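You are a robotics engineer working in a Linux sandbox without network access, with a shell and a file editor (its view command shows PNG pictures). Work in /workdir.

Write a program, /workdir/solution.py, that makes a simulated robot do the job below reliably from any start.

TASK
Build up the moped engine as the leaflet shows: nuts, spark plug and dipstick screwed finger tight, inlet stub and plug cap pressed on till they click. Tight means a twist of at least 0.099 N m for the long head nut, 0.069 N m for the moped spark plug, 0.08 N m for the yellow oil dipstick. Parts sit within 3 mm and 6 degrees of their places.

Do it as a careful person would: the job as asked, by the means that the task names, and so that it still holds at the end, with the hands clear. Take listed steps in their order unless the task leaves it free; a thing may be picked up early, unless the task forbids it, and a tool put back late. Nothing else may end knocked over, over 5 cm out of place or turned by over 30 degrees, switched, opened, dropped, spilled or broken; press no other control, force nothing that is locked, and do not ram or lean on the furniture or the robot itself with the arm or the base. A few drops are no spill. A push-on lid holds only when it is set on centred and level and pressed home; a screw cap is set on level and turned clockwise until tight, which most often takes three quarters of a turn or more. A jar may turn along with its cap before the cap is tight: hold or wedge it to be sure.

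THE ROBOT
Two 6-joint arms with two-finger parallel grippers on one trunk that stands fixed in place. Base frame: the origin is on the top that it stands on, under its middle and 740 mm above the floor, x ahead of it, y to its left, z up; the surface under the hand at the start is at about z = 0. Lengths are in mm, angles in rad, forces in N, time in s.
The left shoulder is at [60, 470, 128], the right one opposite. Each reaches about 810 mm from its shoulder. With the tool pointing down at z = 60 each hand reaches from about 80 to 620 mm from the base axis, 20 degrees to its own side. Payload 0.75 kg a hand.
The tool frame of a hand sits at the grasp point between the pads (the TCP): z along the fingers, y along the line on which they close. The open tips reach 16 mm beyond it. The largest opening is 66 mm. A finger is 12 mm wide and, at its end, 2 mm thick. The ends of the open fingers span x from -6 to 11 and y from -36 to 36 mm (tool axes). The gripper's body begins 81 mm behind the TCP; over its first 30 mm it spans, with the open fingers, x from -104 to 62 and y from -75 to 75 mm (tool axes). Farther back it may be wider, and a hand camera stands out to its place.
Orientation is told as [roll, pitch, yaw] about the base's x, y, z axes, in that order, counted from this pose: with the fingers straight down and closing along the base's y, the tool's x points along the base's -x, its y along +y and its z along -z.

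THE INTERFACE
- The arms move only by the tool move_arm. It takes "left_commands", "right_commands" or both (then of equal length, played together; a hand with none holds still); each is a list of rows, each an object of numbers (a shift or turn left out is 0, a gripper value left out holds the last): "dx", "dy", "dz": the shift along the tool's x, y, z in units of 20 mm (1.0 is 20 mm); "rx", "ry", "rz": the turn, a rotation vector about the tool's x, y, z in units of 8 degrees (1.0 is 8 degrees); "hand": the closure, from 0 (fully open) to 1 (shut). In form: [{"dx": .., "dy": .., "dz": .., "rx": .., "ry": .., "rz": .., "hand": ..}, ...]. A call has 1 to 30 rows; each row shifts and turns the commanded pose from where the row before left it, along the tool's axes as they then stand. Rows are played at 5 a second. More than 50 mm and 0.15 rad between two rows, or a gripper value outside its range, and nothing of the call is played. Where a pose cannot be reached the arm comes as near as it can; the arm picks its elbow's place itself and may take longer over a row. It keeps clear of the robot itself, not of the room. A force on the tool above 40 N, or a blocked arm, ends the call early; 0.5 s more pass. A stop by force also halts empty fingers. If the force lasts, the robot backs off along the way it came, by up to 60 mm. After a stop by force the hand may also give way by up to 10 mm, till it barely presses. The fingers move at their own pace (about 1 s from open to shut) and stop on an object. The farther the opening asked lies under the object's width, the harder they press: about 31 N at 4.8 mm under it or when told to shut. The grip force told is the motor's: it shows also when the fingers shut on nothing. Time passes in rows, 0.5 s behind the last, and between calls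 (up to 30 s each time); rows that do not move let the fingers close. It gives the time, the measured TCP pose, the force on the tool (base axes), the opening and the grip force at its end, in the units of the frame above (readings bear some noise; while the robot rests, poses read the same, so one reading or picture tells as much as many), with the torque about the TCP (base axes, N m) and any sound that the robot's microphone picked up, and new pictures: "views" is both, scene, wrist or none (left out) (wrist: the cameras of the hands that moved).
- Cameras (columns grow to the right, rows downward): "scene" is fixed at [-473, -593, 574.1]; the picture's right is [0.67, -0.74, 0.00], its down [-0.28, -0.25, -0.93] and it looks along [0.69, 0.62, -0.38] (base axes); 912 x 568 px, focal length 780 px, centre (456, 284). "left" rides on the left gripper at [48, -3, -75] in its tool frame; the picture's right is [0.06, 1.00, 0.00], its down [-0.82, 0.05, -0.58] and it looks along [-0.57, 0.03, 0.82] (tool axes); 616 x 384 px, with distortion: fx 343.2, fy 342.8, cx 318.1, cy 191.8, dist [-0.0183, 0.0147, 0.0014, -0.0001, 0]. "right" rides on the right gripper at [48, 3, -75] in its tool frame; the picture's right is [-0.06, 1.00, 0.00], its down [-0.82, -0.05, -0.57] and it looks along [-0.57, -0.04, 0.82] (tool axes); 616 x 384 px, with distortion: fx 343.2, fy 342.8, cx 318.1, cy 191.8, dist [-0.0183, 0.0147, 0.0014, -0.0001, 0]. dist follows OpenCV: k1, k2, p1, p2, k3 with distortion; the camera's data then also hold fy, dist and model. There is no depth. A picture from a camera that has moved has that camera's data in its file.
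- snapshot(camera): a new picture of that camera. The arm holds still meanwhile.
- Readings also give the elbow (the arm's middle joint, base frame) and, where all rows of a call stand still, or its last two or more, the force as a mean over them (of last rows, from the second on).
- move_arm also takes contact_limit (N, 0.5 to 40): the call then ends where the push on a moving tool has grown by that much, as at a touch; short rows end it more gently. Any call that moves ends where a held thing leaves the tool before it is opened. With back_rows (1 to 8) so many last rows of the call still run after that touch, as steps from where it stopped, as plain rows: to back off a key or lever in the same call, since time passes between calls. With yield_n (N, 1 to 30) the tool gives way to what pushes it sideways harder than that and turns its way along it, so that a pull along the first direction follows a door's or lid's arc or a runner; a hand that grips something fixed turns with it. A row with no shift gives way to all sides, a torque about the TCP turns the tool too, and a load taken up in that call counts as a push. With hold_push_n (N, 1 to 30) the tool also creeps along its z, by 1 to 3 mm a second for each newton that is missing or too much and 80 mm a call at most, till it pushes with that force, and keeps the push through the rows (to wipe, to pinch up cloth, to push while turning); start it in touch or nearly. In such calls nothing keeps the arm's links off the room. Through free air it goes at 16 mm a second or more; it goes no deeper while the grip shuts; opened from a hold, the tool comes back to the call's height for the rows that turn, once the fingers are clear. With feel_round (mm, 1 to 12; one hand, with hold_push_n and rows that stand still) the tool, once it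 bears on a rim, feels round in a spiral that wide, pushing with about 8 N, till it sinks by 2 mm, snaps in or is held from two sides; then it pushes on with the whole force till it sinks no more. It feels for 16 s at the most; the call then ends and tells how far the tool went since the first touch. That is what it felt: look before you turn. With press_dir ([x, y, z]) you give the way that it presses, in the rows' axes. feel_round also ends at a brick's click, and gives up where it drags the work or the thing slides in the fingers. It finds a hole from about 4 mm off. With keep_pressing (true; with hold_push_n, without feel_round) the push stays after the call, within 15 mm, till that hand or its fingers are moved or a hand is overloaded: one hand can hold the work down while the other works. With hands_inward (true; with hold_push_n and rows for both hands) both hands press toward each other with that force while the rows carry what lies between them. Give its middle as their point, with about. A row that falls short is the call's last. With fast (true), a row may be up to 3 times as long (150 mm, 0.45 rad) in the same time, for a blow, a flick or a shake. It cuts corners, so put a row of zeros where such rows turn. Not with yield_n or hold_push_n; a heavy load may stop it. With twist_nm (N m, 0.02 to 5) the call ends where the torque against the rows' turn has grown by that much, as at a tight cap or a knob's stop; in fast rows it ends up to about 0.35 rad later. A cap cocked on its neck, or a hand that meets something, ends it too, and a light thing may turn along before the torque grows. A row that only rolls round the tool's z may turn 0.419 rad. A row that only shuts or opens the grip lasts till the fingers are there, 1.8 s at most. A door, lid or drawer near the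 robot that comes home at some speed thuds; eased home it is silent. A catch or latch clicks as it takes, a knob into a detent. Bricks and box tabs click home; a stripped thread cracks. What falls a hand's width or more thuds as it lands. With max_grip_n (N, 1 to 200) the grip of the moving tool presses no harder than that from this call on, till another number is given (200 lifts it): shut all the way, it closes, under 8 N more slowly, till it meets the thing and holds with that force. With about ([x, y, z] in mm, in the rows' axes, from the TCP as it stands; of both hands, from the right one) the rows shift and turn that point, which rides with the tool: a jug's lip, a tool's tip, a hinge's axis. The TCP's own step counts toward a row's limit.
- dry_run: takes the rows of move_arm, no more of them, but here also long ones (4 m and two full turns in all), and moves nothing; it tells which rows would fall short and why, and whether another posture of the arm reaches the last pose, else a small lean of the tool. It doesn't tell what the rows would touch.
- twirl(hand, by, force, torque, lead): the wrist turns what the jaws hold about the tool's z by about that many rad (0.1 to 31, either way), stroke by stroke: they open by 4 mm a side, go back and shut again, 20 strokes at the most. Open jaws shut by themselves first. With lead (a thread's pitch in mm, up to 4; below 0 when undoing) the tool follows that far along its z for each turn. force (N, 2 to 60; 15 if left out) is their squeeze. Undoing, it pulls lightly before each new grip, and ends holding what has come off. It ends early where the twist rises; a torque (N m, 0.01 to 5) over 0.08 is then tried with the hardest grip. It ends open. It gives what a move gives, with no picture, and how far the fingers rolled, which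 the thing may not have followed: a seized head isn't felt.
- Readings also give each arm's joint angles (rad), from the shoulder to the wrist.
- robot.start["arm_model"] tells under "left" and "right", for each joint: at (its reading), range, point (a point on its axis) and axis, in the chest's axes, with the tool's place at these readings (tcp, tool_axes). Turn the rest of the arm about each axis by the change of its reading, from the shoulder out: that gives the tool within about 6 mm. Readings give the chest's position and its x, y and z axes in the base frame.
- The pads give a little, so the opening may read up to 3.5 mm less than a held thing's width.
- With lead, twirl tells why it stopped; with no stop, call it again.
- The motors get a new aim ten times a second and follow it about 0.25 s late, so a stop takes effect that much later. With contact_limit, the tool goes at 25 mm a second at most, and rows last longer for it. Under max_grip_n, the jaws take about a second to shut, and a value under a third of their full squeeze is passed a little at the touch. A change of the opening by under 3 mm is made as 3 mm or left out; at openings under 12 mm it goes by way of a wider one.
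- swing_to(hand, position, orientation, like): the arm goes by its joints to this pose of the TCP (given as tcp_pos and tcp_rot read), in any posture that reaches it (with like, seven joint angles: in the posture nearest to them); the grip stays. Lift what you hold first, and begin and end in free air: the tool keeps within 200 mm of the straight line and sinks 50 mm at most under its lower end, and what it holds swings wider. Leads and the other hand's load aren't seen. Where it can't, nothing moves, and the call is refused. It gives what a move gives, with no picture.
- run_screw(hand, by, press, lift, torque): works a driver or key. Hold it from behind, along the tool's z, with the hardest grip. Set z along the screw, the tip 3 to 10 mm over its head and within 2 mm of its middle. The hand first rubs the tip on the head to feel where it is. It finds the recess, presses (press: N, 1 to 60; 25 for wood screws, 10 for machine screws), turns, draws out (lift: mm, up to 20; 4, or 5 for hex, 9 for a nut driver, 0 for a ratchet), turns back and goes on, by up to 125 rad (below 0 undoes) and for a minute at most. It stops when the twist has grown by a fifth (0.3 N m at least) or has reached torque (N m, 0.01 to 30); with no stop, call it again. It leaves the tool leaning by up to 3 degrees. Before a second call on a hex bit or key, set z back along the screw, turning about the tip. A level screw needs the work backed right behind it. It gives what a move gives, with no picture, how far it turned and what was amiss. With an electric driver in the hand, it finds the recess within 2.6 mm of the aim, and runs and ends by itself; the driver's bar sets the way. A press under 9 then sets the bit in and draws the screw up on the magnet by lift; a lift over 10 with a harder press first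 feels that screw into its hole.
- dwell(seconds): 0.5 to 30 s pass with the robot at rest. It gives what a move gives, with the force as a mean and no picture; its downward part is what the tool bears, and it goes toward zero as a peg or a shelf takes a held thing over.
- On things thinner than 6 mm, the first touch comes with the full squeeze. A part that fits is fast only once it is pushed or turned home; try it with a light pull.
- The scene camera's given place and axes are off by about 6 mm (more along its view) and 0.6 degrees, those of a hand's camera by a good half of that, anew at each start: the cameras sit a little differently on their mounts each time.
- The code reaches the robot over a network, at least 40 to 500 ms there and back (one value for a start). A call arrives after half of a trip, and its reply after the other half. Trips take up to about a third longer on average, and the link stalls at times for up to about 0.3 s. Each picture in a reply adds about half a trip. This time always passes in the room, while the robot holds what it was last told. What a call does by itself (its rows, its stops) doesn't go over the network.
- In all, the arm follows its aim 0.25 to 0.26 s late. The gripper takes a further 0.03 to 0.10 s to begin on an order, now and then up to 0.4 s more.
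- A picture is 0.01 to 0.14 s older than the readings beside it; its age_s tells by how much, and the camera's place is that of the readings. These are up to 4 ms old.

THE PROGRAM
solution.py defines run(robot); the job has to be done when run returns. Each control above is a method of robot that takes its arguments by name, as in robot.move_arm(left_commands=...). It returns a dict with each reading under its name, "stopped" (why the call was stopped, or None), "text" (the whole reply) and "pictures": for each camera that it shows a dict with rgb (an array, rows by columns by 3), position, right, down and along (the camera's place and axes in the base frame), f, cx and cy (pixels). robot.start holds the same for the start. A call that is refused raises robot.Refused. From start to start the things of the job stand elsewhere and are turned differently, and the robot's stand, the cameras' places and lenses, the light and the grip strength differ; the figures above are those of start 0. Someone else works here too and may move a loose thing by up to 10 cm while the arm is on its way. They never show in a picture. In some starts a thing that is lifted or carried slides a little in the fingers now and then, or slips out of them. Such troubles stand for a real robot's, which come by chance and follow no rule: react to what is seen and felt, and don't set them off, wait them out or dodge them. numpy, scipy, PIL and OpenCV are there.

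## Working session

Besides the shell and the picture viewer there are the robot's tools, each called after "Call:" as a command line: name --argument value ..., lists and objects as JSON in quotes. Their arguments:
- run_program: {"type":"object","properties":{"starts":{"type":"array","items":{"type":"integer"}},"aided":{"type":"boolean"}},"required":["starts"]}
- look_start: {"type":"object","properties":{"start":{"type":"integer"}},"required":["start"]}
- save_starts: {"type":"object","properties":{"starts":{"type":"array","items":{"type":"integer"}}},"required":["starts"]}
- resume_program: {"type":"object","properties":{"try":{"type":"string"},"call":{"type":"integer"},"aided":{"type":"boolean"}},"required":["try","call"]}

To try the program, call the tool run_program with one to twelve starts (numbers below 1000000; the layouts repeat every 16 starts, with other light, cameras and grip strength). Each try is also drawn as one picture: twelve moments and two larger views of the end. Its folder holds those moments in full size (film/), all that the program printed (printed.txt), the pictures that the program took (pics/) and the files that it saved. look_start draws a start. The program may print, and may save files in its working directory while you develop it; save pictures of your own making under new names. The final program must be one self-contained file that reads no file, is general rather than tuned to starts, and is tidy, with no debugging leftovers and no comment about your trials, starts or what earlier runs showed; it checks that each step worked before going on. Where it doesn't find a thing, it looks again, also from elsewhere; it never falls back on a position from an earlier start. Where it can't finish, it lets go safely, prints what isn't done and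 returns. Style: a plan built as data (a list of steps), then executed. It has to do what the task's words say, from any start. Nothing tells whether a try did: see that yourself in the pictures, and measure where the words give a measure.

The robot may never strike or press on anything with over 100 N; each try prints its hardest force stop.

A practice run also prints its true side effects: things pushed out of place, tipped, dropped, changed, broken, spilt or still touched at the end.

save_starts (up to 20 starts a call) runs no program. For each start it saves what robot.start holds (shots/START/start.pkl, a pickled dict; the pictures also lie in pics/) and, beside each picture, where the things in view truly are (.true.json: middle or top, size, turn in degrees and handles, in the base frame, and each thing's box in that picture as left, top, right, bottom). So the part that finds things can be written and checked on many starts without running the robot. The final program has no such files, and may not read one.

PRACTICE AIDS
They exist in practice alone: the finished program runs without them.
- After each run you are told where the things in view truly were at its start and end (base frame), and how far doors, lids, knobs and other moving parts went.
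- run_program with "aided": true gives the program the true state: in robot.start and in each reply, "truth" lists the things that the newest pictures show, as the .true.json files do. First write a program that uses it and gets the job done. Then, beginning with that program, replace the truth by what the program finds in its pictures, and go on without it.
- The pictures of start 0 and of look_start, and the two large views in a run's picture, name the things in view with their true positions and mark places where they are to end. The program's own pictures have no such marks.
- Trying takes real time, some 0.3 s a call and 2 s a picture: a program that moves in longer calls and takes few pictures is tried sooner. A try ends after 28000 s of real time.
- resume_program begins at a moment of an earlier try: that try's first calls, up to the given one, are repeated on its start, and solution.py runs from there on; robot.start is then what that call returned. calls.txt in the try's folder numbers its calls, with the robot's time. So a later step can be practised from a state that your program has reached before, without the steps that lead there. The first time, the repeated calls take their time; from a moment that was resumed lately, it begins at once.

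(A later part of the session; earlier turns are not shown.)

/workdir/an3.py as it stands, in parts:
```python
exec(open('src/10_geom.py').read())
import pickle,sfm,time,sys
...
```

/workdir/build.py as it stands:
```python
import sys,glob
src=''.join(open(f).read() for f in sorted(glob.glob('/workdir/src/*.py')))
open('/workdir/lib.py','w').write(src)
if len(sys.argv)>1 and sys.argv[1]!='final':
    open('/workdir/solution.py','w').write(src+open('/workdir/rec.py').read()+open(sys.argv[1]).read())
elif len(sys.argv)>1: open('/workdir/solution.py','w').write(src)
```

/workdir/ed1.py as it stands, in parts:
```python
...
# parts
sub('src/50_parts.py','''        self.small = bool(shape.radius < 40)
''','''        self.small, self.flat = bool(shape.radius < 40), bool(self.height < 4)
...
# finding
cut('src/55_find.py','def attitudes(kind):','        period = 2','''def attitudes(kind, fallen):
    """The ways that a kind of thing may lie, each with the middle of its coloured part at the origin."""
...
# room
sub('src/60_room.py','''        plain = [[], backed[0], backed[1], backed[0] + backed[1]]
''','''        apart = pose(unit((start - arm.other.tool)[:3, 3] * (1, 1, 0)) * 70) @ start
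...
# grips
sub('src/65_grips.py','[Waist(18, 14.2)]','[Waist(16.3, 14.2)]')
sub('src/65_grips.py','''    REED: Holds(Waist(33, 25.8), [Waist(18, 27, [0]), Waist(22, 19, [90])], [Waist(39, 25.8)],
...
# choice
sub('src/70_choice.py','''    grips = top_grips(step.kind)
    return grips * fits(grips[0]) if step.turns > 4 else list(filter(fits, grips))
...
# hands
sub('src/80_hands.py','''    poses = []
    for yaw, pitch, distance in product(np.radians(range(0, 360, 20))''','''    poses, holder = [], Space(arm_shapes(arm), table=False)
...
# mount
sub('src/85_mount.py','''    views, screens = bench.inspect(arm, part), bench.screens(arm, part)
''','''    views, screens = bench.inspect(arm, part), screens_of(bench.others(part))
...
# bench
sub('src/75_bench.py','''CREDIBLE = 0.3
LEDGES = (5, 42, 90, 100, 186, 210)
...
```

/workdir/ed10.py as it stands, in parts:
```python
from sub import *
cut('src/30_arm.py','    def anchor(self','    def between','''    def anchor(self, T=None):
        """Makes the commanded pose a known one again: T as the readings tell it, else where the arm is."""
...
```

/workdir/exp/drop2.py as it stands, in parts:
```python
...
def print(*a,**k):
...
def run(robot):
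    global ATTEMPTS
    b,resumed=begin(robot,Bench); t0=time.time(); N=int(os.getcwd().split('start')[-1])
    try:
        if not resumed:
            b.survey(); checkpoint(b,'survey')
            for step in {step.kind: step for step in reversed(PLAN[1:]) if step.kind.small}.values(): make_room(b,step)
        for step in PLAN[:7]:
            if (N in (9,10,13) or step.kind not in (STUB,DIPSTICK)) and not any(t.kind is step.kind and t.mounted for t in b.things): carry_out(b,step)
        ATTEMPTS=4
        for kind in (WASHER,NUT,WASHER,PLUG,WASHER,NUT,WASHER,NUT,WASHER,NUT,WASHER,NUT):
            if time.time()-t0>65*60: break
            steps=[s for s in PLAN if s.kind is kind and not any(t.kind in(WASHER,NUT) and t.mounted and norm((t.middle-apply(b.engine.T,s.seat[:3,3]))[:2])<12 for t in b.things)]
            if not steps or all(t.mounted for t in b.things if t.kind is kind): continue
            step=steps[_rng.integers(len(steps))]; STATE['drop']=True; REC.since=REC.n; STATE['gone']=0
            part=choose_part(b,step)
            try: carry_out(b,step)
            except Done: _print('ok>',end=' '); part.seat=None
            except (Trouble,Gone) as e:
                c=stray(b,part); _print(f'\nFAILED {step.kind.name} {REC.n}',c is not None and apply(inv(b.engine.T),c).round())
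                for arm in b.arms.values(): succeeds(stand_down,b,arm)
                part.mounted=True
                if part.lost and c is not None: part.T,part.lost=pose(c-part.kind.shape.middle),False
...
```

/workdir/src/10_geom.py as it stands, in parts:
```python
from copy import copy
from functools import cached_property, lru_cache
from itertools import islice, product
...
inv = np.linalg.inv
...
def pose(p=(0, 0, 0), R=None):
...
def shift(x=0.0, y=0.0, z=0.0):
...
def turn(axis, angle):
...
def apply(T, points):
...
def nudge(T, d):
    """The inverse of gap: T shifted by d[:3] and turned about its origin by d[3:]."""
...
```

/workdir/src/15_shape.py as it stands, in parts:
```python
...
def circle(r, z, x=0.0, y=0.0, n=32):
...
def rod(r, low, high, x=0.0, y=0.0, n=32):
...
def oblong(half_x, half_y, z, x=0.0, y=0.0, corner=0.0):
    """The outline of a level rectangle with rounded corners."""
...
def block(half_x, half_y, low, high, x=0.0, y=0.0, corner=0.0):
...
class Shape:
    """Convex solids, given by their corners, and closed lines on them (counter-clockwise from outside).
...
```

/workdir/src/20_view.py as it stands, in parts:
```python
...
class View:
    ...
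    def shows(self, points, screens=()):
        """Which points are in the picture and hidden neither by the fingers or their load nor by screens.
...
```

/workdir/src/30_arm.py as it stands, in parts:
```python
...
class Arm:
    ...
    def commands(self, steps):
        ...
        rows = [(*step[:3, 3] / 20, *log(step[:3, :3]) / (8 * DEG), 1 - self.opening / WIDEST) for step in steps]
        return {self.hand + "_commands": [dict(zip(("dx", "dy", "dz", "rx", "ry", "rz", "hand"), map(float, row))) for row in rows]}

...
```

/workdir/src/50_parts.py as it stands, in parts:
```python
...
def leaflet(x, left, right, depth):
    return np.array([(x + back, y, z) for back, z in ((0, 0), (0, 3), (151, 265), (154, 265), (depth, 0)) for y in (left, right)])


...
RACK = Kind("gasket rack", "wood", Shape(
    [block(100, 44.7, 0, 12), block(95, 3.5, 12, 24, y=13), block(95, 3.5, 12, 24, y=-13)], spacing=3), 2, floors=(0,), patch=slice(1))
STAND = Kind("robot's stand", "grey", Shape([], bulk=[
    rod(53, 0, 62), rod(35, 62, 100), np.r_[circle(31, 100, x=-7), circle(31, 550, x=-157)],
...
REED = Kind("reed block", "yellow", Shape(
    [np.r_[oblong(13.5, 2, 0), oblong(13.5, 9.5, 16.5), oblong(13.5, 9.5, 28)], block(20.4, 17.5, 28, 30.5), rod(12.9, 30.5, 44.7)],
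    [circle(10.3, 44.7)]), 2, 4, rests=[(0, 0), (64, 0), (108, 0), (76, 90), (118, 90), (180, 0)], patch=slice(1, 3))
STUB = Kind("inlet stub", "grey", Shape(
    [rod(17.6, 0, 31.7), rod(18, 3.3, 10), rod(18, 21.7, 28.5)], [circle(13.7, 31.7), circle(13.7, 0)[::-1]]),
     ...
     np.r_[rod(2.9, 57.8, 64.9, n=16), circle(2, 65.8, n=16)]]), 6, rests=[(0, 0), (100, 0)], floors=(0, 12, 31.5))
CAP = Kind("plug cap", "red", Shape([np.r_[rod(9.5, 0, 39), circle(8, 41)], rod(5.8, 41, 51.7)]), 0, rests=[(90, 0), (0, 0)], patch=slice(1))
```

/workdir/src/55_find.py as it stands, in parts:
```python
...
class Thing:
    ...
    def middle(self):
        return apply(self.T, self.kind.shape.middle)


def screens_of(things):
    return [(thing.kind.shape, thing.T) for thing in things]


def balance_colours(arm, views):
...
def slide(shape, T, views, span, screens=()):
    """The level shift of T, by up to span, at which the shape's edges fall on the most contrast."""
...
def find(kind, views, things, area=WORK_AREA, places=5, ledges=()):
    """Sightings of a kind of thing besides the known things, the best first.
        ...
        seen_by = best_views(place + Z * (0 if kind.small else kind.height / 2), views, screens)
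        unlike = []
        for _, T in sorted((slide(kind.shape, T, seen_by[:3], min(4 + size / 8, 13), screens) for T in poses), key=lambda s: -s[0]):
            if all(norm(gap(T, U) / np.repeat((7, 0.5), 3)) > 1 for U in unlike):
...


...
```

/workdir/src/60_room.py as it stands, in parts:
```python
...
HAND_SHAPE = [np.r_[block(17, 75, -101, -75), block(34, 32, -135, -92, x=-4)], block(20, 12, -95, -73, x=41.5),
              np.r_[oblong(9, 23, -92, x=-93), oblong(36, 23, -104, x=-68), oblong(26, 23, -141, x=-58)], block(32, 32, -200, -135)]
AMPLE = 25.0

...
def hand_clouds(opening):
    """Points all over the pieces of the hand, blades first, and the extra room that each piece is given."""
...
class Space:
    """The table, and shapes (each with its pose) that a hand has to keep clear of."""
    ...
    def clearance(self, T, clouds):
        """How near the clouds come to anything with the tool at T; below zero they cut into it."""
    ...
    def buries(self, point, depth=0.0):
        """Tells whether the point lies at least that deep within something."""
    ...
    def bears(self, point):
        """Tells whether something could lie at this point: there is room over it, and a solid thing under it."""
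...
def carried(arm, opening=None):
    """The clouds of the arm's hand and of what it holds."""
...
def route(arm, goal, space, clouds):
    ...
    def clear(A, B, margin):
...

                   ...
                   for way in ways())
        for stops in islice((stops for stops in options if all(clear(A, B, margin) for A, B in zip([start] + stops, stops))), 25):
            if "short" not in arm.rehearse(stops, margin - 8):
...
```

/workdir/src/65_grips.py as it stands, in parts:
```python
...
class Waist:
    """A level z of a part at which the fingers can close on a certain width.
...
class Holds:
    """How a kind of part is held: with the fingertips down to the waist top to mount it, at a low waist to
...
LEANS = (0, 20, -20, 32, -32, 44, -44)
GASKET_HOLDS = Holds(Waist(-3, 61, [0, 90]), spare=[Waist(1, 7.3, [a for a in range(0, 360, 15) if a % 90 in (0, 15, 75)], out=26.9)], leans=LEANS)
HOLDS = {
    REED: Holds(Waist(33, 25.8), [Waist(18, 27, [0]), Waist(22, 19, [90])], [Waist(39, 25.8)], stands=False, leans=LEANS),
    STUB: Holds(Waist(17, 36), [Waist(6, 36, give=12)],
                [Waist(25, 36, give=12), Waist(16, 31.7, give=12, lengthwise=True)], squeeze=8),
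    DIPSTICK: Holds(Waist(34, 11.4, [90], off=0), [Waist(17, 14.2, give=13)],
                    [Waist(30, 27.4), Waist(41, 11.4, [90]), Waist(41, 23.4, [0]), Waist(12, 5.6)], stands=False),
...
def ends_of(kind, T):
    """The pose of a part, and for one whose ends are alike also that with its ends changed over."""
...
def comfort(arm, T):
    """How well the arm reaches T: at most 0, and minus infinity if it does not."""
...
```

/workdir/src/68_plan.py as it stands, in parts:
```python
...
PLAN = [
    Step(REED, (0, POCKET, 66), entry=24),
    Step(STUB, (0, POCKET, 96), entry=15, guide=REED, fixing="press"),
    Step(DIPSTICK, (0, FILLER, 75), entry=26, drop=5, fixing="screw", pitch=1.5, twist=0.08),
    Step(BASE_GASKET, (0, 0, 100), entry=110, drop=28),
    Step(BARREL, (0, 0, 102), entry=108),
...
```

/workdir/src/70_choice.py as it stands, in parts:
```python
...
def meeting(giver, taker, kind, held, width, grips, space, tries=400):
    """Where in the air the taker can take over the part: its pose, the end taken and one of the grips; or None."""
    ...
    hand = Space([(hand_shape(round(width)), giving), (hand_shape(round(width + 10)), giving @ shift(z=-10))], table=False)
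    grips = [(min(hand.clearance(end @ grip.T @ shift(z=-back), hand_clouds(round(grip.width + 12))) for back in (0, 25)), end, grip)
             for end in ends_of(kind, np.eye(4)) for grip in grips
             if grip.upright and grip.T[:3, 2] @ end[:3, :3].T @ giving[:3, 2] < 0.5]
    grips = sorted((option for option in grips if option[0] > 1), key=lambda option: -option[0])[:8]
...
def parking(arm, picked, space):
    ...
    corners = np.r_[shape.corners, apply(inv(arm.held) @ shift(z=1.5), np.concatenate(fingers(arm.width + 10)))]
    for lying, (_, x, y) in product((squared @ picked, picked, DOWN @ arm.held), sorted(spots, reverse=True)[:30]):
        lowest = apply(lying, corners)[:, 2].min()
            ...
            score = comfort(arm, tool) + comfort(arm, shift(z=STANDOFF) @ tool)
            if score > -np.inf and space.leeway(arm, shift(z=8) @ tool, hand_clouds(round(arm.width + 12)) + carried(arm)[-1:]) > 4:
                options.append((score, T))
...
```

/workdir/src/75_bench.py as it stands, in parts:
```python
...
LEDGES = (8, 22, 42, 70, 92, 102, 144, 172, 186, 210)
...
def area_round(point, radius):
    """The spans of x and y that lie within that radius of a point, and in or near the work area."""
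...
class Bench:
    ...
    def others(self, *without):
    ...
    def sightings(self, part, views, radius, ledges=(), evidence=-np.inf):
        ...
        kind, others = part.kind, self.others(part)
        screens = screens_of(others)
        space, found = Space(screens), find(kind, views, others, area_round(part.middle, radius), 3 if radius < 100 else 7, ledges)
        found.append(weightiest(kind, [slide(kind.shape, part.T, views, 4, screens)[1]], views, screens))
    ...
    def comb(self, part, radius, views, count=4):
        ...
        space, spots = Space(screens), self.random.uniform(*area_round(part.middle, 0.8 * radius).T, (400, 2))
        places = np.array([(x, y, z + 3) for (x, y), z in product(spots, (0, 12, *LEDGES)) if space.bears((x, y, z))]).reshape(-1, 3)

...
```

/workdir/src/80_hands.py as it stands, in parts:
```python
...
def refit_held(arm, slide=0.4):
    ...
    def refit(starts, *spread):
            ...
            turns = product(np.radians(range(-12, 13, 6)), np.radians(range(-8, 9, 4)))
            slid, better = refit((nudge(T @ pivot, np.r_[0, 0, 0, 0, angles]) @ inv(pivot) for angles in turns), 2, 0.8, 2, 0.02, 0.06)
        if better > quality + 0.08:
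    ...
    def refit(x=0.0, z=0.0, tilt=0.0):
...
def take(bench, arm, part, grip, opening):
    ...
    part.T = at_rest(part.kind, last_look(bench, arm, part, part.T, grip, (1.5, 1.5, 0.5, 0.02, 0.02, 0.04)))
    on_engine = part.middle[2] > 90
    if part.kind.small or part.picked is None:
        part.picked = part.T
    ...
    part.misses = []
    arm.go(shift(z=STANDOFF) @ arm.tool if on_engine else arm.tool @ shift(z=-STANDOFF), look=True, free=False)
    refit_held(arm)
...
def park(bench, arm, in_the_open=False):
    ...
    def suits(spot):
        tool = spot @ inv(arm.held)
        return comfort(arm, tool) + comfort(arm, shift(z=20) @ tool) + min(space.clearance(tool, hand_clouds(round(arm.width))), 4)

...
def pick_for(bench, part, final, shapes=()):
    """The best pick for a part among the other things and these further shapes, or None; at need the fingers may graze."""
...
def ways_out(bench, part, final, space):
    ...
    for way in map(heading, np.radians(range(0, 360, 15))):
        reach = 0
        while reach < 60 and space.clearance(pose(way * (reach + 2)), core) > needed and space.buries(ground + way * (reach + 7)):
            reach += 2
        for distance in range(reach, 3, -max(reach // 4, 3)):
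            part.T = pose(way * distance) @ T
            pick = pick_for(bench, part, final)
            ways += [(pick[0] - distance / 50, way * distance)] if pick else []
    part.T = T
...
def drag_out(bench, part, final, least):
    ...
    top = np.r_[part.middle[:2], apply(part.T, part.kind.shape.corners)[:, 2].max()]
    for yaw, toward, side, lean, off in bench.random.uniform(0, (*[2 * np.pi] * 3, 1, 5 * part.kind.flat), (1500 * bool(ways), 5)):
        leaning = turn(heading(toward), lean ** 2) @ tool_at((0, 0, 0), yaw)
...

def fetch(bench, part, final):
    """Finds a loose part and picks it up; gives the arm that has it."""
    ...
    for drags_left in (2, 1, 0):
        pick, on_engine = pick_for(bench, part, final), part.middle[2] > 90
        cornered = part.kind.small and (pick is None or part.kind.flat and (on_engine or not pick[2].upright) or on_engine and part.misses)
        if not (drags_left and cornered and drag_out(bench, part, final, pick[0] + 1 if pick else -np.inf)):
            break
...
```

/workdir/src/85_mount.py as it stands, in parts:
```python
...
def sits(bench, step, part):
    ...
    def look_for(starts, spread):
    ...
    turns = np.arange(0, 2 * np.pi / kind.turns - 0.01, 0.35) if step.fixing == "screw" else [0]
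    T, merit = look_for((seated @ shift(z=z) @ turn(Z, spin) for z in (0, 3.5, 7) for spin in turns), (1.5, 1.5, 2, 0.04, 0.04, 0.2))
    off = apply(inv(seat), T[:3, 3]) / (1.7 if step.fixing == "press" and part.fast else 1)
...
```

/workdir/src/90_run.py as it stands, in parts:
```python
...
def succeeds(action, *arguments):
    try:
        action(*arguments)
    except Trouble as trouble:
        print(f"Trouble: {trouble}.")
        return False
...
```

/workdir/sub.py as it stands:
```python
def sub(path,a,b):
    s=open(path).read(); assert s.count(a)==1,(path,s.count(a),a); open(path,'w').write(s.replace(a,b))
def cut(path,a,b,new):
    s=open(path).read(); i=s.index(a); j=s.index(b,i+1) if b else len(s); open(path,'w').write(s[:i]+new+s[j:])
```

```bash
cd /workdir && cat rec.py; df -h /workdir | tail -1; du -sh runs
```

```text
# ---- development only
import pickle, time, traceback, os, sys
np.set_printoptions(suppress=True,linewidth=200,precision=2)
class Rec:
    def __init__(s,robot,n=0):
        s.r=robot; s.start=robot.start; s.Refused=robot.Refused; s.last=robot.start; s.n=n; s.f=open('log.txt','w'); s.small=open('log.pkl','wb'); s.truths=[]; s.since=0
    def __getattr__(s,name):
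        def f(**kw):
            s.n+=1
            r=getattr(s.r,name)(**kw); s.last=r
            if name!='dry_run': pickle.dump((s.n,name,kw,{k:v for k,v in r.items() if k!='pictures'}),s.small); s.small.flush()
            if r.get('pictures'): s.truths+=[(s.n,t['name'],t['centre']) for t in r.get('truth') or () if t.get('centre') is not None]
            if name=='dry_run':
                if 'short' in r['text']: print('  # dry',s.n,r['text'][:200],file=s.f,flush=True)
                return r
            if name=='snapshot': print(s.n,name,kw,file=s.f,flush=True); return r
            std=('clock','left_','right_','chest','left joints','right joints')
            extra=[l for l in r['text'].split('\n') if l.strip() and not l.startswith(std)]
            h='left' if 'left_commands' in kw or kw.get('hand')=='left' or kw.get('camera')=='left' else 'right'
            opts={k:v for k,v in kw.items() if not k.endswith('commands') and k not in('position','orientation')}
            print(s.n,r['clock'],name,h,len(kw.get(h+'_commands',())),opts,r[h+'_tcp_pos'],r[h+'_ft_force'],r[h+'_wrist_torque'],r[h+'_gripper_width'],r[h+'_gripper_force'],r['stopped'] or '',*extra,file=s.f,flush=True)
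            return r
        return f
REC=None
def note(*a):
    if REC: print('  #',*a,file=REC.f,flush=True)
def shared():
    d={'K'+k.name:k for k in globals().values() if isinstance(k,Kind)}
    for k,h in HOLDS.items():
        for i,w in enumerate([h.top,*h.waists]): d[f'W{k.name}{i}']=w
    d.update({'S'+k.name:k.shape for k in list(d.values()) if isinstance(k,Kind)})
    d.update({f'P{i}':p for i,p in enumerate(PLAN)})
    d['robot']=REC
    return d
def dump(obj,path):
    ids={id(v):k for k,v in shared().items() if v is not None}
    class P(pickle.Pickler):
        def persistent_id(s,o): return ids.get(id(o))
        def reducer_override(s,o):
            if isinstance(o,type) and o.__module__==Arm.__module__ and o.__name__ in globals(): return eval,("__import__('builtins')._G['%s']"%o.__name__,)
            return NotImplemented
    with open(path,'wb') as f: P(f).dump(obj)
def undump(path):
    import builtins; builtins._G=globals(); d=shared()
    class U(pickle.Unpickler):
        def persistent_load(s,k): return d.get(k)
    return U(open(path,'rb')).load()
def checkpoint(bench,tag):
    os.makedirs('ck',exist_ok=True); dump(bench,f'ck/{REC.n}.pkl'); note('checkpoint',REC.n,tag)
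    with open('ck/list.txt','a') as f: print(REC.n,tag,file=f)
def overlay(view,items,centre,half,size=240,text=''):
    uv=view.project(centre); sc=size/2/max(half*view.f/max(view.depth(centre),20),25)
    M=np.array([[sc,0,size/2-sc*uv[0]],[0,sc,size/2-sc*uv[1]]]); im=(255*(cv2.warpAffine(view.rgb,M,(size,size),flags=cv2.INTER_CUBIC)/255.)**.7).astype(np.uint8)
    for shape,T,screens,col in items:
        for p in Edges(shape,T,view,screens).uv[::2]@M[:,:2].T+M[:,2]: cv2.circle(im,(int(p[0]*16),int(p[1]*16)),6,col,-1,cv2.LINE_AA,4)
    im=im[::-1,::-1].copy(); cv2.putText(im,text,(2,12),0,.42,(0,255,0)); return im
_fit,_find,_busy,_count=fit,find,[0],[0]
def shot(shape,T,views,screens,text,extra=None):
    os.makedirs('dbg',exist_ok=True); _count[0]+=1
    pts=apply(T,shape.points); c=(pts.min(0)+pts.max(0))/2; half=np.ptp(shape.points,axis=0).max()*0.62+6
    ims=[overlay(v,[(shape,T,screens,(255,0,255))],c,half,text=f'{REC.n} {text}' if i==0 else '') for i,v in enumerate(views[-3:])]
    if ims: cv2.imwrite(f'dbg/{REC.n:04d}_{_count[0]:03d}.jpg',np.hstack(ims)[:,:,::-1])
    if extra and os.path.exists('/workdir/KEEP'): dump(extra,f'dbg/{REC.n:04d}_{_count[0]:03d}.pkl')
def fit(shape,T,views,spread,reach=4.0,screens=(),axes=np.eye(3),pivot=None):
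    r=_fit(shape,T,views,spread,reach,screens,axes,pivot)
    who=sys._getframe(1).f_code.co_name
    if REC and not _busy[0] and who not in('find_leaflet','<genexpr>','<listcomp>','__init__'):
        p=pose(shape.middle if pivot is None else pivot); d=gap(T@p,r[0]@p)
        note('fit',who,'moved',d[:3].round(1),(d[3:]/DEG).round(1),f'q{r[1]:.2f} n{r[2]:.0f}'); shot(shape,r[0],views,screens,f'{who} {r[1]:.2f}',(shape,T,views,spread,reach,screens,axes,pivot))
    return r
def find(*a,**k):
    _busy[0]+=1
    try: return _find(*a,**k)
    finally: _busy[0]-=1
if 'refit_held' in globals():
    _refit_held=refit_held
    def refit_held(arm,*a,**k):
        before=arm.held; _busy[0]+=1
        try: q=_refit_held(arm,*a,**k)
        finally: _busy[0]-=1
        p=pose(arm.grip.at); d=gap(before@p,arm.held@p); e=gap(inv(arm.grip.T)@p,arm.held@p); v=arm.view.in_hand()
        note('held moved',d[:3].round(1),(d[3:]/DEG).round(1),'off plan',e[:3].round(1),(e[3:]/DEG).round(1),f'q{q:.2f}'); shot(arm.load.kind.shape,arm.held,[v],(),f'held {q:.2f}',(arm.load.kind.shape,before,[v]))
        return q
    _witness=witness; _differs=differs; _seen=[]
    def differs(arm,held,*a):
        if sys._getframe(1).f_code.co_name=='witness': L=sys._getframe(1).f_locals; _seen.append((held,L['merit'],L['tool'],L['views'],L['screens'],arm.held))
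        return _differs(arm,held,*a)
    def witness(b,arm):
        g0=arm.grasped; _busy[0]+=1; _seen.clear()
        try: _witness(b,arm)
        finally: _busy[0]-=1
        if not _seen: note('witness NOTHING'); return
        held,q,tool,got,scr,before=_seen[0]
        p=pose(arm.grip.at); e=gap(inv(arm.grip.T)@p,held@p); d=gap(before@p,held@p)
        note('witness',[int(norm(v.eye-arm.load.middle)) for v in got],'sees',d[:3].round(1),(d[3:]/DEG).round(1),'off plan',e[:3].round(1),(e[3:]/DEG).round(1),f'q{q:.2f}','ADOPTED'*(arm.grasped is not g0))
        shot(arm.load.kind.shape,tool@held,got,scr,f'witness {q:.2f}',(arm.load.kind.shape,tool@before,got,scr))
def wrapfn(name,after):
    f=globals()[name]
    def g(*a,**k):
        try: r=f(*a,**k)
        except Trouble as e:
            note(name,'TROUBLE',e); raise
        after(r,*a,**k); return r
    globals()[name]=g
def _where(arm,seat): return apply(inv(seat),arm.load.T[:3,3]).round(1)
if 'sits' in globals():
    wrapfn('bring',lambda r,b,step,part: checkpoint(b,'brought '+step.kind.name))
    wrapfn('enter',lambda r,b,arm,step,seat: note('entered',_where(arm,seat)-Z*step.entry))
    def _sat(r,b,step,part):
        seat=part.seat if part.seat is not None else b.engine.T@step.seat
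        note('sits',r,apply(inv(seat),part.T[:3,3]).round(1),part.lost)
    wrapfn('sits',_sat)
    _max_fit=[]
    def _done(r,b,step): print(f'{step.kind.name.split()[-1]}@{REC.n}',end=' '); checkpoint(b,'mounted '+step.kind.name)
    wrapfn('carry_out',_done)
    _sightings=Bench.sightings
    def sightings(b,part,views,radius,ledges=(),*a):
        t=time.time(); r=_sightings(b,part,views,radius,ledges,*a)
        if not REC: return r
        note('sight',part.kind.name,len(views),round(radius),part.middle.round(),'->',[(apply(T,part.kind.shape.middle).round().tolist(),round(angle_between(T[:3,2],Z)/DEG)) for T in r[:3]],f'{time.time()-t:.0f}s',*(['TRUE',truly(part.kind)] if REC.truths else []))
        T=r[0] if r else part.T
        if views: shot(part.kind.shape,T,best_views(apply(T,part.kind.shape.middle),views,())[::-1] or views,screens_of(b.others(part)),f'sight {len(r)}')
        if part.lost and os.path.exists('/workdir/KEEP'): dump((b.things,b.things.index(part),views[-12:],radius,ledges,truly(part.kind)),f'dbg/{REC.n:04d}_search.pkl')
        return r
    Bench.sightings=sightings
    def truly(kind):
        word={CAP:'plug cap',PLUG:'spark plug',HEAD:'cylinder head',BASE_GASKET:'green',HEAD_GASKET:'copper',NUT:'nut'}.get(kind,kind.name.split()[0])
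        out=[]
        for n,name,c in reversed(REC.truths):
            if n>=REC.since and word in name and all(norm(np.subtract(c,o))>3 for o in out): out.append([round(x) for x in c])
        return out
    _inspect=Bench.inspect
    def inspect(b,arm,thing,*a,**k):
        b.last_views=v=_inspect(b,arm,thing,*a,**k); return v
    Bench.inspect=inspect
    wrapfn('sits',lambda r,b,step,part: shot(part.kind.shape,part.T,b.last_views,screens_of(b.others(part)),f'sits {r}'))
    _pick_for=pick_for
    def pick_for(b,part,final,shapes=()):
        t=time.time(); p=_pick_for(b,part,final,shapes)
        note('pick',part.kind.name,part.middle.round(),p and (round(p[0],1),p[1].hand,'z',p[2].waist.z,'d',p[2].depth,'open',p[3],'tilt',round(angle_between((p[4]@p[2].T)[:3,2],-Z)/DEG)),f'{time.time()-t:.1f}s'); return p
    _print=print
    def print(*a,**k):
        if REC and 'file' not in k and a and str(a[0]).startswith('Trouble'): note(*a); a=(f'[{REC.n}]',*a)
        _print(*a,**k)
def begin(robot,make):
    """the bench, fresh or from the checkpoint named in /workdir/RESUME"""
    global REC
    if robot.start['clock']>0.5:
        path=open('/workdir/RESUME').read().strip(); REC=Rec(robot,int(os.path.basename(path)[:-4])); bench=undump(path)
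        for t in bench.things:
            for k,v in (('lost',False),('seat',None),('picked',t.T),('fitter',None),('guided',False),('misses',[]),('fast',False)): t.__dict__.setdefault(k,v)
        for a in bench.arms.values():
            a.read(robot.start); a.__dict__.setdefault('heard',''); a.__dict__.setdefault('span',a.width)
        bench.__dict__.setdefault('random',np.random.default_rng(0))
        for a in bench.arms.values():
            if a.grip: a.grip.upright=a.grip.T[2,2]<-0.99
        return bench,True
    REC=Rec(robot); return make(REC),False
/dev/vda        252G   17G   65G  20% /
15G	runs
```

```bash
cd /workdir && cp -r src src_bak_ctx17 && cat > ed_tmp.py <<'EOF'
from sub import *
sub('src/10_geom.py','from copy import copy\n','''"""Builds up the moped engine as its leaflet shows.

The hand cameras first look over the bench; that calibrates both arms and finds the things by their shapes.
PLAN lists the parts in the leaflet's order. Each is looked at from near by, picked up, lined up with its guide,
then laid on, pressed home or screwed tight, and at last looked at again before the next one is begun.
"""
from copy import copy
''')
sub('src/30_arm.py','''        return {self.hand + "_commands": [dict(zip(("dx", "dy", "dz", "rx", "ry", "rz", "hand"), map(float, row))) for row in rows]}''',
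'''        keys = "dx", "dy", "dz", "rx", "ry", "rz", "hand"
        return {self.hand + "_commands": [dict(zip(keys, map(float, row))) for row in rows]}''')
sub('src/50_parts.py','''    return np.array([(x + back, y, z) for back, z in ((0, 0), (0, 3), (151, 265), (154, 265), (depth, 0)) for y in (left, right)])''',
'''    section = (0, 0), (0, 3), (151, 265), (154, 265), (depth, 0)
    return np.array([(x + back, y, z) for back, z in section for y in (left, right)])''')
sub('src/50_parts.py','''block(95, 3.5, 12, 24, y=-13)], spacing=3), 2, floors=(0,), patch=slice(1))''','''block(95, 3.5, 12, 24, y=-13)], spacing=3),
    2, floors=(0,), patch=slice(1))''')
sub('src/50_parts.py','''Shape([np.r_[rod(9.5, 0, 39), circle(8, 41)], rod(5.8, 41, 51.7)]), 0,''','''Shape(
    [np.r_[rod(9.5, 0, 39), circle(8, 41)], rod(5.8, 41, 51.7)]), 0,''')
sub('src/55_find.py','''        unlike = []
        for _, T in sorted((slide(kind.shape, T, seen_by[:3], min(4 + size / 8, 13), screens) for T in poses), key=lambda s: -s[0]):''',
'''        slid, unlike = [slide(kind.shape, T, seen_by[:3], min(4 + size / 8, 13), screens) for T in poses], []
        for _, T in sorted(slid, key=lambda s: -s[0]):''')
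sub('src/60_room.py','''oblong(26, 23, -141, x=-58)], block(32, 32, -200, -135)]''','''oblong(26, 23, -141, x=-58)],
              block(32, 32, -200, -135)]''')
sub('src/60_room.py','''        for stops in islice((stops for stops in options if all(clear(A, B, margin) for A, B in zip([start] + stops, stops))), 25):''',
'''        clear_ones = (stops for stops in options if all(clear(A, B, margin) for A, B in zip([start] + stops, stops)))
        for stops in islice(clear_ones, 25):''')
sub('src/65_grips.py','''GASKET_HOLDS = Holds(Waist(-3, 61, [0, 90]), spare=[Waist(1, 7.3, [a for a in range(0, 360, 15) if a % 90 in (0, 15, 75)], out=26.9)], leans=LEANS)''',
'''GASKET_RING = Waist(1, 7.3, [a for a in range(0, 360, 15) if a % 90 in (0, 15, 75)], out=26.9)
GASKET_HOLDS = Holds(Waist(-3, 61, [0, 90]), spare=[GASKET_RING], leans=LEANS)''')
sub('src/70_choice.py','''    grips = [(min(hand.clearance(end @ grip.T @ shift(z=-back), hand_clouds(round(grip.width + 12))) for back in (0, 25)), end, grip)
             for end in ends_of(kind, np.eye(4)) for grip in grips
''','''    grips = [(min(hand.clearance(end @ grip.T @ shift(z=-back), clouds) for back in (0, 25)), end, grip)
             for end in ends_of(kind, np.eye(4)) for grip in grips for clouds in [hand_clouds(round(grip.width + 12))]
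''')
sub('src/70_choice.py','''    for lying, (_, x, y) in product((squared''','''    clouds = hand_clouds(round(arm.width + 12)) + carried(arm)[-1:]
    for lying, (_, x, y) in product((squared''')
sub('src/70_choice.py','''shift(z=8) @ tool, hand_clouds(round(arm.width + 12)) + carried(arm)[-1:]) > 4:''','''shift(z=8) @ tool, clouds) > 4:''')
sub('src/75_bench.py','''        screens = screens_of(others)
        space, found = Space(screens), find(kind, views, others, area_round(part.middle, radius), 3 if radius < 100 else 7, ledges)''',
'''        screens, area = screens_of(others), area_round(part.middle, radius)
        space, found = Space(screens), find(kind, views, others, area, 3 if radius < 100 else 7, ledges)''')
sub('src/75_bench.py','''        places = np.array([(x, y, z + 3) for (x, y), z in product(spots, (0, 12, *LEDGES)) if space.bears((x, y, z))]).reshape(-1, 3)''',
'''        points = np.array([(x, y, z) for (x, y), z in product(spots, (0, 12, *LEDGES))])
        places = points[list(map(space.bears, points))] + 3 * Z''')
sub('src/80_hands.py','''            slid, better = refit((nudge(T @ pivot, np.r_[0, 0, 0, 0, angles]) @ inv(pivot) for angles in turns), 2, 0.8, 2, 0.02, 0.06)''',
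'''            starts = (nudge(T @ pivot, np.r_[0, 0, 0, 0, angles]) @ inv(pivot) for angles in turns)
            slid, better = refit(starts, 2, 0.8, 2, 0.02, 0.06)''')
sub('src/80_hands.py','''        return comfort(arm, tool) + comfort(arm, shift(z=20) @ tool) + min(space.clearance(tool, hand_clouds(round(arm.width))), 4)''',
'''        room = space.clearance(tool, hand_clouds(round(arm.width)))
        return comfort(arm, tool) + comfort(arm, shift(z=20) @ tool) + min(room, 4)''')
sub('src/80_hands.py','''        reach = 0
        while reach < 60 and space.clearance(pose(way * (reach + 2)), core) > needed and space.buries(ground + way * (reach + 7)):
            reach += 2
''','''        reach = next((d for d in range(0, 60, 2)
                      if space.clearance(pose(way * (d + 2)), core) <= needed or not space.buries(ground + way * (d + 7))), 60)
''')
sub('src/80_hands.py','''    for yaw, toward, side, lean, off in bench.random.uniform(0, (*[2 * np.pi] * 3, 1, 5 * part.kind.flat), (1500 * bool(ways), 5)):''',
'''    touches = bench.random.uniform(0, (*[2 * np.pi] * 3, 1, 5 * part.kind.flat), (1500 * bool(ways), 5))
    for yaw, toward, side, lean, off in touches:''')
sub('src/80_hands.py','''def fetch(bench, part, final):''','''def cornered(part, pick):
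    """Tells whether a small part lies so that it may be better drawn out than picked up where it is."""
    awkward = pick is None or part.kind.flat and not pick[2].upright
    return part.kind.small and (awkward or part.on_engine and (part.kind.flat or bool(part.misses)))


def fetch(bench, part, final):''')
sub('src/80_hands.py','''        pick, on_engine = pick_for(bench, part, final), part.middle[2] > 90
        cornered = part.kind.small and (pick is None or part.kind.flat and (on_engine or not pick[2].upright) or on_engine and part.misses)
        if not (drags_left and cornered and''','''        pick = pick_for(bench, part, final)
        if not (drags_left and cornered(part, pick) and''')
sub('src/80_hands.py','''    on_engine = part.middle[2] > 90
''','')
sub('src/80_hands.py','''arm.tool if on_engine else''','''arm.tool if part.on_engine else''')
sub('src/55_find.py','''        return apply(self.T, self.kind.shape.middle)

''','''        return apply(self.T, self.kind.shape.middle)

    @property
    def on_engine(self):
        return self.middle[2] > 90

''')
sub('src/80_hands.py','''        place = arm.load is part and arm.grip.waist in HOLDS[step.kind].low and \\
            meeting(arm, arm.other, step.kind, arm.held, arm.grip.width, final[arm.other], Space(screens_of(bench.others(part))))''',
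'''        space = Space(screens_of(bench.others(part)))
        passable = arm.load is part and arm.grip.waist in HOLDS[step.kind].low
        place = passable and meeting(arm, arm.other, step.kind, arm.held, arm.grip.width, final[arm.other], space)''')
sub('src/85_mount.py','''    T, merit = look_for((seated @ shift(z=z) @ turn(Z, spin) for z in (0, 3.5, 7) for spin in turns), (1.5, 1.5, 2, 0.04, 0.04, 0.2))''',
'''    starts = [seated @ shift(z=z) @ turn(Z, spin) for z in (0, 3.5, 7) for spin in turns]
    T, merit = look_for(starts, (1.5, 1.5, 2, 0.04, 0.04, 0.2))''')
sub('src/90_run.py','''    try:
        action(*arguments)
    except Trouble as trouble:''','''    """Tells whether the action works out; pictures that give a fit nothing to work on are a trouble, too."""
    try:
        action(*arguments)
    except (Trouble, ValueError, IndexError, cv2.error) as trouble:''')
EOF
python3 ed_tmp.py && python3 build.py && awk 'length>128{print FILENAME":"FNR": "length}' src/*.py; OMP_NUM_THREADS=1 python3 -c "import lib; print(len(lib.PLAN))"; grep -n "on_engine" src/*.py
```

```text
src/50_parts.py:63: 132
17
src/55_find.py:32:    def on_engine(self):
src/80_hands.py:142:    arm.go(shift(z=STANDOFF) @ arm.tool if part.on_engine else arm.tool @ shift(z=-STANDOFF), look=True, free=False)
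src/80_hands.py:261:    return part.kind.small and (awkward or part.on_engine and (part.kind.flat or bool(part.misses)))
```

```bash
cd /workdir && cat > ed_tmp.py <<'EOF'
from sub import *
sub('src/50_parts.py','''block(20.4, 17.5, 28, 30.5), rod(12.9, 30.5, 44.7)],
    [circle(10.3, 44.7)]), 2, 4, rests''','''block(20.4, 17.5, 28, 30.5),
     rod(12.9, 30.5, 44.7)], [circle(10.3, 44.7)]),
    2, 4, rests''')
sub('rec.py','''    _print=print
''','''    _succeeds=succeeds
    def succeeds(action,*a):
        def act(*a):
            try: action(*a)
            except (ValueError,IndexError,cv2.error): traceback.print_exc(file=sys.stdout); raise
        return _succeeds(act,*a)
    _print=print
''')
EOF
python3 ed_tmp.py && sed -i 's/65\*60/45*60/' exp/drop2.py && sed -i 's/N in (9,10,13)/N%2/' exp/drop2.py && python3 build.py exp/drop2.py && awk 'length>128{print FILENAME":"FNR": "length}' src/*.py
```

```text
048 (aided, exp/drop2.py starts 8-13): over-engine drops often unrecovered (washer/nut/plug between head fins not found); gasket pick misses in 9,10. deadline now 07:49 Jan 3
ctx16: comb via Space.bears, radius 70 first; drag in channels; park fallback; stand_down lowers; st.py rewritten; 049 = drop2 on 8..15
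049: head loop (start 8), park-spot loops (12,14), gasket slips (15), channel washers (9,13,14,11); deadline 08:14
```

Call:
run_program --starts '[8,12,13,15]' --aided true

```text
start 8: the program ran to its end; ended at 1987 s after 730 calls; force stops 0; side effects: w nut0 on the floor; picture: runs/050_start8/film.png
truly, at the start (base frame, mm): green base gasket middle [232.0, 424.0, 25.0], turned -71.0 degrees; cylinder barrel middle [209.0, 246.0, 35.0], turned 122.0 degrees; copper head gasket middle [336.0, 459.0, 25.0], turned -71.0 degrees; cylinder head middle [367.0, 277.0, 18.0], turned -96.0 degrees; thick head washer middle [225.0, -152.0, 22.0], turned -90.0 degrees; thick head washer middle [225.0, -192.0, 22.0], turned -90.0 degrees; thick head washer middle [225.0, -232.0, 22.0], turned -90.0 degrees; thick head washer middle [225.0, -272.0, 22.0], turned -90.0 degrees; reed valve block middle [387.0, 41.0, 23.0], turned -62.0 degrees; long head nut middle [405.0, -15.0, 7.0], turned -118.0 degrees; long head nut middle [263.0, -234.0, 19.0], turned -100.0 degrees; long head nut middle [44.0, -222.0, 7.0], turned 144.0 degrees; long head nut middle [456.0, -385.0, 7.0], turned 36.0 degrees; black inlet stub middle [170.0, -207.0, 16.0], turned 175.0 degrees; yellow oil dipstick middle [393.0, -65.0, 14.0], turned -172.0 degrees; moped spark plug middle [381.0, -240.0, 64.0], turned -90.0 degrees
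truly, at the end (base frame, mm): cylinder barrel middle [295.0, 115.0, 137.0], turned -90.0 degrees; cylinder head middle [294.0, 105.0, 191.0], turned -90.0 degrees; thick head washer middle [225.0, -192.0, 22.0], turned -90.0 degrees; thick head washer middle [225.0, -232.0, 22.0], turned -90.0 degrees; thick head washer middle [225.0, -272.0, 22.0], turned -90.0 degrees; reed valve block middle [295.0, 20.0, 89.0], turned -90.0 degrees; long head nut middle [263.0, -234.0, 19.0], turned -105.0 degrees; long head nut middle [44.0, -222.0, 7.0], turned 144.0 degrees; long head nut middle [456.0, -385.0, 7.0], turned 36.0 degrees; black inlet stub middle [170.0, -207.0, 16.0], turned 175.0 degrees; yellow oil dipstick middle [393.0, -65.0, 14.0], turned -172.0 degrees; moped spark plug middle [309.0, 139.0, 205.0], turned -179.0 degrees; red plug cap middle [424.0, -325.0, 10.0], turned 89.0 degrees; jet needle middle [375.0, -433.0, 44.0], turned -90.0 degrees; brass float middle [302.0, -445.0, 38.0], turned -90.0 degrees; float chamber lid middle [237.0, -492.0, 32.0], turned -90.0 degrees
block@98 [123] Trouble: the green base gasket does not go in.
gasket@170 barrel@204 gasket@232 head@260 <her294 DRAG nodrag ok> <nut399 GONE 
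FAILED head nut 521 [-682. -154. -732.]
<her538 nodrag [574] Trouble: the fingers missed the washer.
nodrag [578] Trouble: no hand can get at the washer.
nodrag [582] Trouble: no hand can get at the washer.

FAILED washer 582 [ 39.   6. 192.]
<lug623 GONE 
FAILED spark plug 728 [ 14.  33. 205.]
END

start 12: the program ran to its end; ended at 1537 s after 652 calls; force stops 0; side effects: none; picture: runs/050_start12/film.png
truly, at the start (base frame, mm): green base gasket middle [222.0, 535.0, 25.0], turned -75.0 degrees; cylinder barrel middle [129.0, 268.0, 35.0], turned -124.0 degrees; copper head gasket middle [328.0, 562.0, 25.0], turned -75.0 degrees; cylinder head middle [305.0, 384.0, 18.0], turned -73.0 degrees; thick head washer middle [219.0, -45.0, 22.0], turned -90.0 degrees; thick head washer middle [219.0, -85.0, 22.0], turned -90.0 degrees; thick head washer middle [219.0, -125.0, 22.0], turned -90.0 degrees; thick head washer middle [219.0, -165.0, 22.0], turned -90.0 degrees; reed valve block middle [366.0, 3.0, 14.0], turned 84.0 degrees; long head nut middle [378.0, 259.0, 12.0], turned 0.0 degrees; long head nut middle [440.0, -173.0, 7.0], turned 106.0 degrees; long head nut middle [326.0, -127.0, 19.0], turned 149.0 degrees; long head nut middle [397.0, 206.0, 7.0], turned -58.0 degrees; black inlet stub middle [308.0, 11.0, 20.0], turned 100.0 degrees; yellow oil dipstick middle [134.0, -97.0, 14.0], turned -137.0 degrees; moped spark plug middle [375.0, -132.0, 64.0], turned -90.0 degrees
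truly, at the end (base frame, mm): 
block@76 gasket@109 barrel@146 gasket@173 head@204 <her219 DRAG DRAG ok> <nut315 ok> <her363 DRAG DRAG ok> [461] Trouble: the spark plug has slid in the fingers.
<lug497 ok> <her588 DRAG DRAG ok> END

start 13: the program ran to its end; ended at 1572 s after 652 calls; force stops 1, the hardest at 40 N; side effects: none; picture: runs/050_start13/film.png
truly, at the start (base frame, mm): green base gasket middle [220.0, 435.0, 25.0], turned -90.0 degrees; cylinder barrel middle [110.0, 302.0, 35.0], turned -118.0 degrees; copper head gasket middle [330.0, 436.0, 25.0], turned -90.0 degrees; cylinder head middle [258.0, 276.0, 18.0], turned 20.0 degrees; thick head washer middle [225.0, -152.0, 22.0], turned -90.0 degrees; thick head washer middle [225.0, -192.0, 22.0], turned -90.0 degrees; thick head washer middle [225.0, -232.0, 22.0], turned -90.0 degrees; thick head washer middle [225.0, -272.0, 22.0], turned -90.0 degrees; reed valve block middle [135.0, -54.0, 23.0], turned -178.0 degrees; long head nut middle [112.0, 133.0, 7.0], turned -11.0 degrees; long head nut middle [191.0, -105.0, 7.0], turned 4.0 degrees; long head nut middle [306.0, -164.0, 19.0], turned 19.0 degrees; long head nut middle [59.0, -97.0, 7.0], turned 129.0 degrees; black inlet stub middle [315.0, -102.0, 16.0], turned 131.0 degrees; yellow oil dipstick middle [212.0, -329.0, 26.0], turned 133.0 degrees; moped spark plug middle [381.0, -240.0, 64.0], turned -90.0 degrees
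truly, at the end (base frame, mm): cylinder barrel middle [295.0, 115.0, 137.0], turned -90.0 degrees; cylinder head middle [295.0, 104.0, 191.0], turned -90.0 degrees; thick head washer middle [225.0, -152.0, 22.0], turned -90.0 degrees; thick head washer middle [141.0, -27.0, 2.0], turned 23.0 degrees; thick head washer middle [225.0, -232.0, 22.0], turned -90.0 degrees; thick head washer middle [225.0, -272.0, 22.0], turned -90.0 degrees; reed valve block middle [295.0, 21.0, 89.0], turned -90.0 degrees; long head nut middle [112.0, 133.0, 7.0], turned -11.0 degrees; long head nut middle [191.0, -105.0, 7.0], turned 4.0 degrees; long head nut middle [54.0, -241.0, 7.0], turned -33.0 degrees; long head nut middle [59.0, -97.0, 7.0], turned 129.0 degrees; black inlet stub middle [295.0, 21.0, 112.0], turned -61.0 degrees; yellow oil dipstick middle [295.0, -41.0, 105.0], turned 57.0 degrees; moped spark plug middle [381.0, -240.0, 64.0], turned -90.0 degrees; red plug cap middle [449.0, -233.0, 10.0], turned -164.0 degrees; jet needle middle [375.0, -433.0, 44.0], turned -90.0 degrees
block@103 stub@151 [236] Trouble: the right arm was stopped in row 1 (right hand): the force on the tool passed its limit at 40 N (the readings are from after the stop); the commanded pose is now the measured one.
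dipstick@237 gasket@272 barrel@315 gasket@343 head@373 <her408 DRAG DRAG [467] Trouble: the fingers missed the washer.
nodrag ok> <nut531 GONE 
FAILED head nut 650 [-243. -345.    2.]
END

start 15: the program ran to its end; ended at 2327 s after 1107 calls; force stops 0; side effects: none; picture: runs/050_start15/film.png
truly, at the start (base frame, mm): green base gasket middle [294.0, 490.0, 25.0], turned -104.0 degrees; cylinder barrel middle [212.0, 313.0, 35.0], turned 114.0 degrees; copper head gasket middle [401.0, 463.0, 25.0], turned -104.0 degrees; cylinder head middle [363.0, 325.0, 18.0], turned -93.0 degrees; thick head washer middle [225.0, -102.0, 22.0], turned -90.0 degrees; thick head washer middle [225.0, -142.0, 22.0], turned -90.0 degrees; thick head washer middle [225.0, -182.0, 22.0], turned -90.0 degrees; reed valve block middle [448.0, -265.0, 23.0], turned 170.0 degrees; long head nut middle [122.0, -29.0, 7.0], turned 168.0 degrees; long head nut middle [156.0, -91.0, 7.0], turned 47.0 degrees; long head nut middle [160.0, 70.0, 7.0], turned -144.0 degrees; long head nut middle [158.0, -372.0, 7.0], turned -102.0 degrees; black inlet stub middle [274.0, -249.0, 28.0], turned -73.0 degrees; yellow oil dipstick middle [358.0, -26.0, 22.0], turned -93.0 degrees; moped spark plug middle [381.0, -190.0, 64.0], turned -90.0 degrees; red plug cap middle [168.0, -266.0, 10.0], turned 170.0 degrees
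truly, at the end (base frame, mm): 
block@100 stub@167 dipstick@221 gasket@253 barrel@291 gasket@318 [332] Trouble: the cylinder head slipped out of the fingers.
head@373 <her409 [466] Trouble: the washer slipped out of the fingers.
ok> <nut570 [607] Trouble: the head nut slipped out of the fingers.
[643] Trouble: the fingers missed the head nut.
nodrag [652] Trouble: the head nut is not where it was.

FAILED head nut 652 False
[762] Trouble: the washer does not get into the right hand.
[865] Trouble: the washer does not get into the right hand.
[974] Trouble: the washer does not get into the right hand.
[1105] Trouble: the washer does not get into the right hand.

FAILED washer 1105 False
END
```

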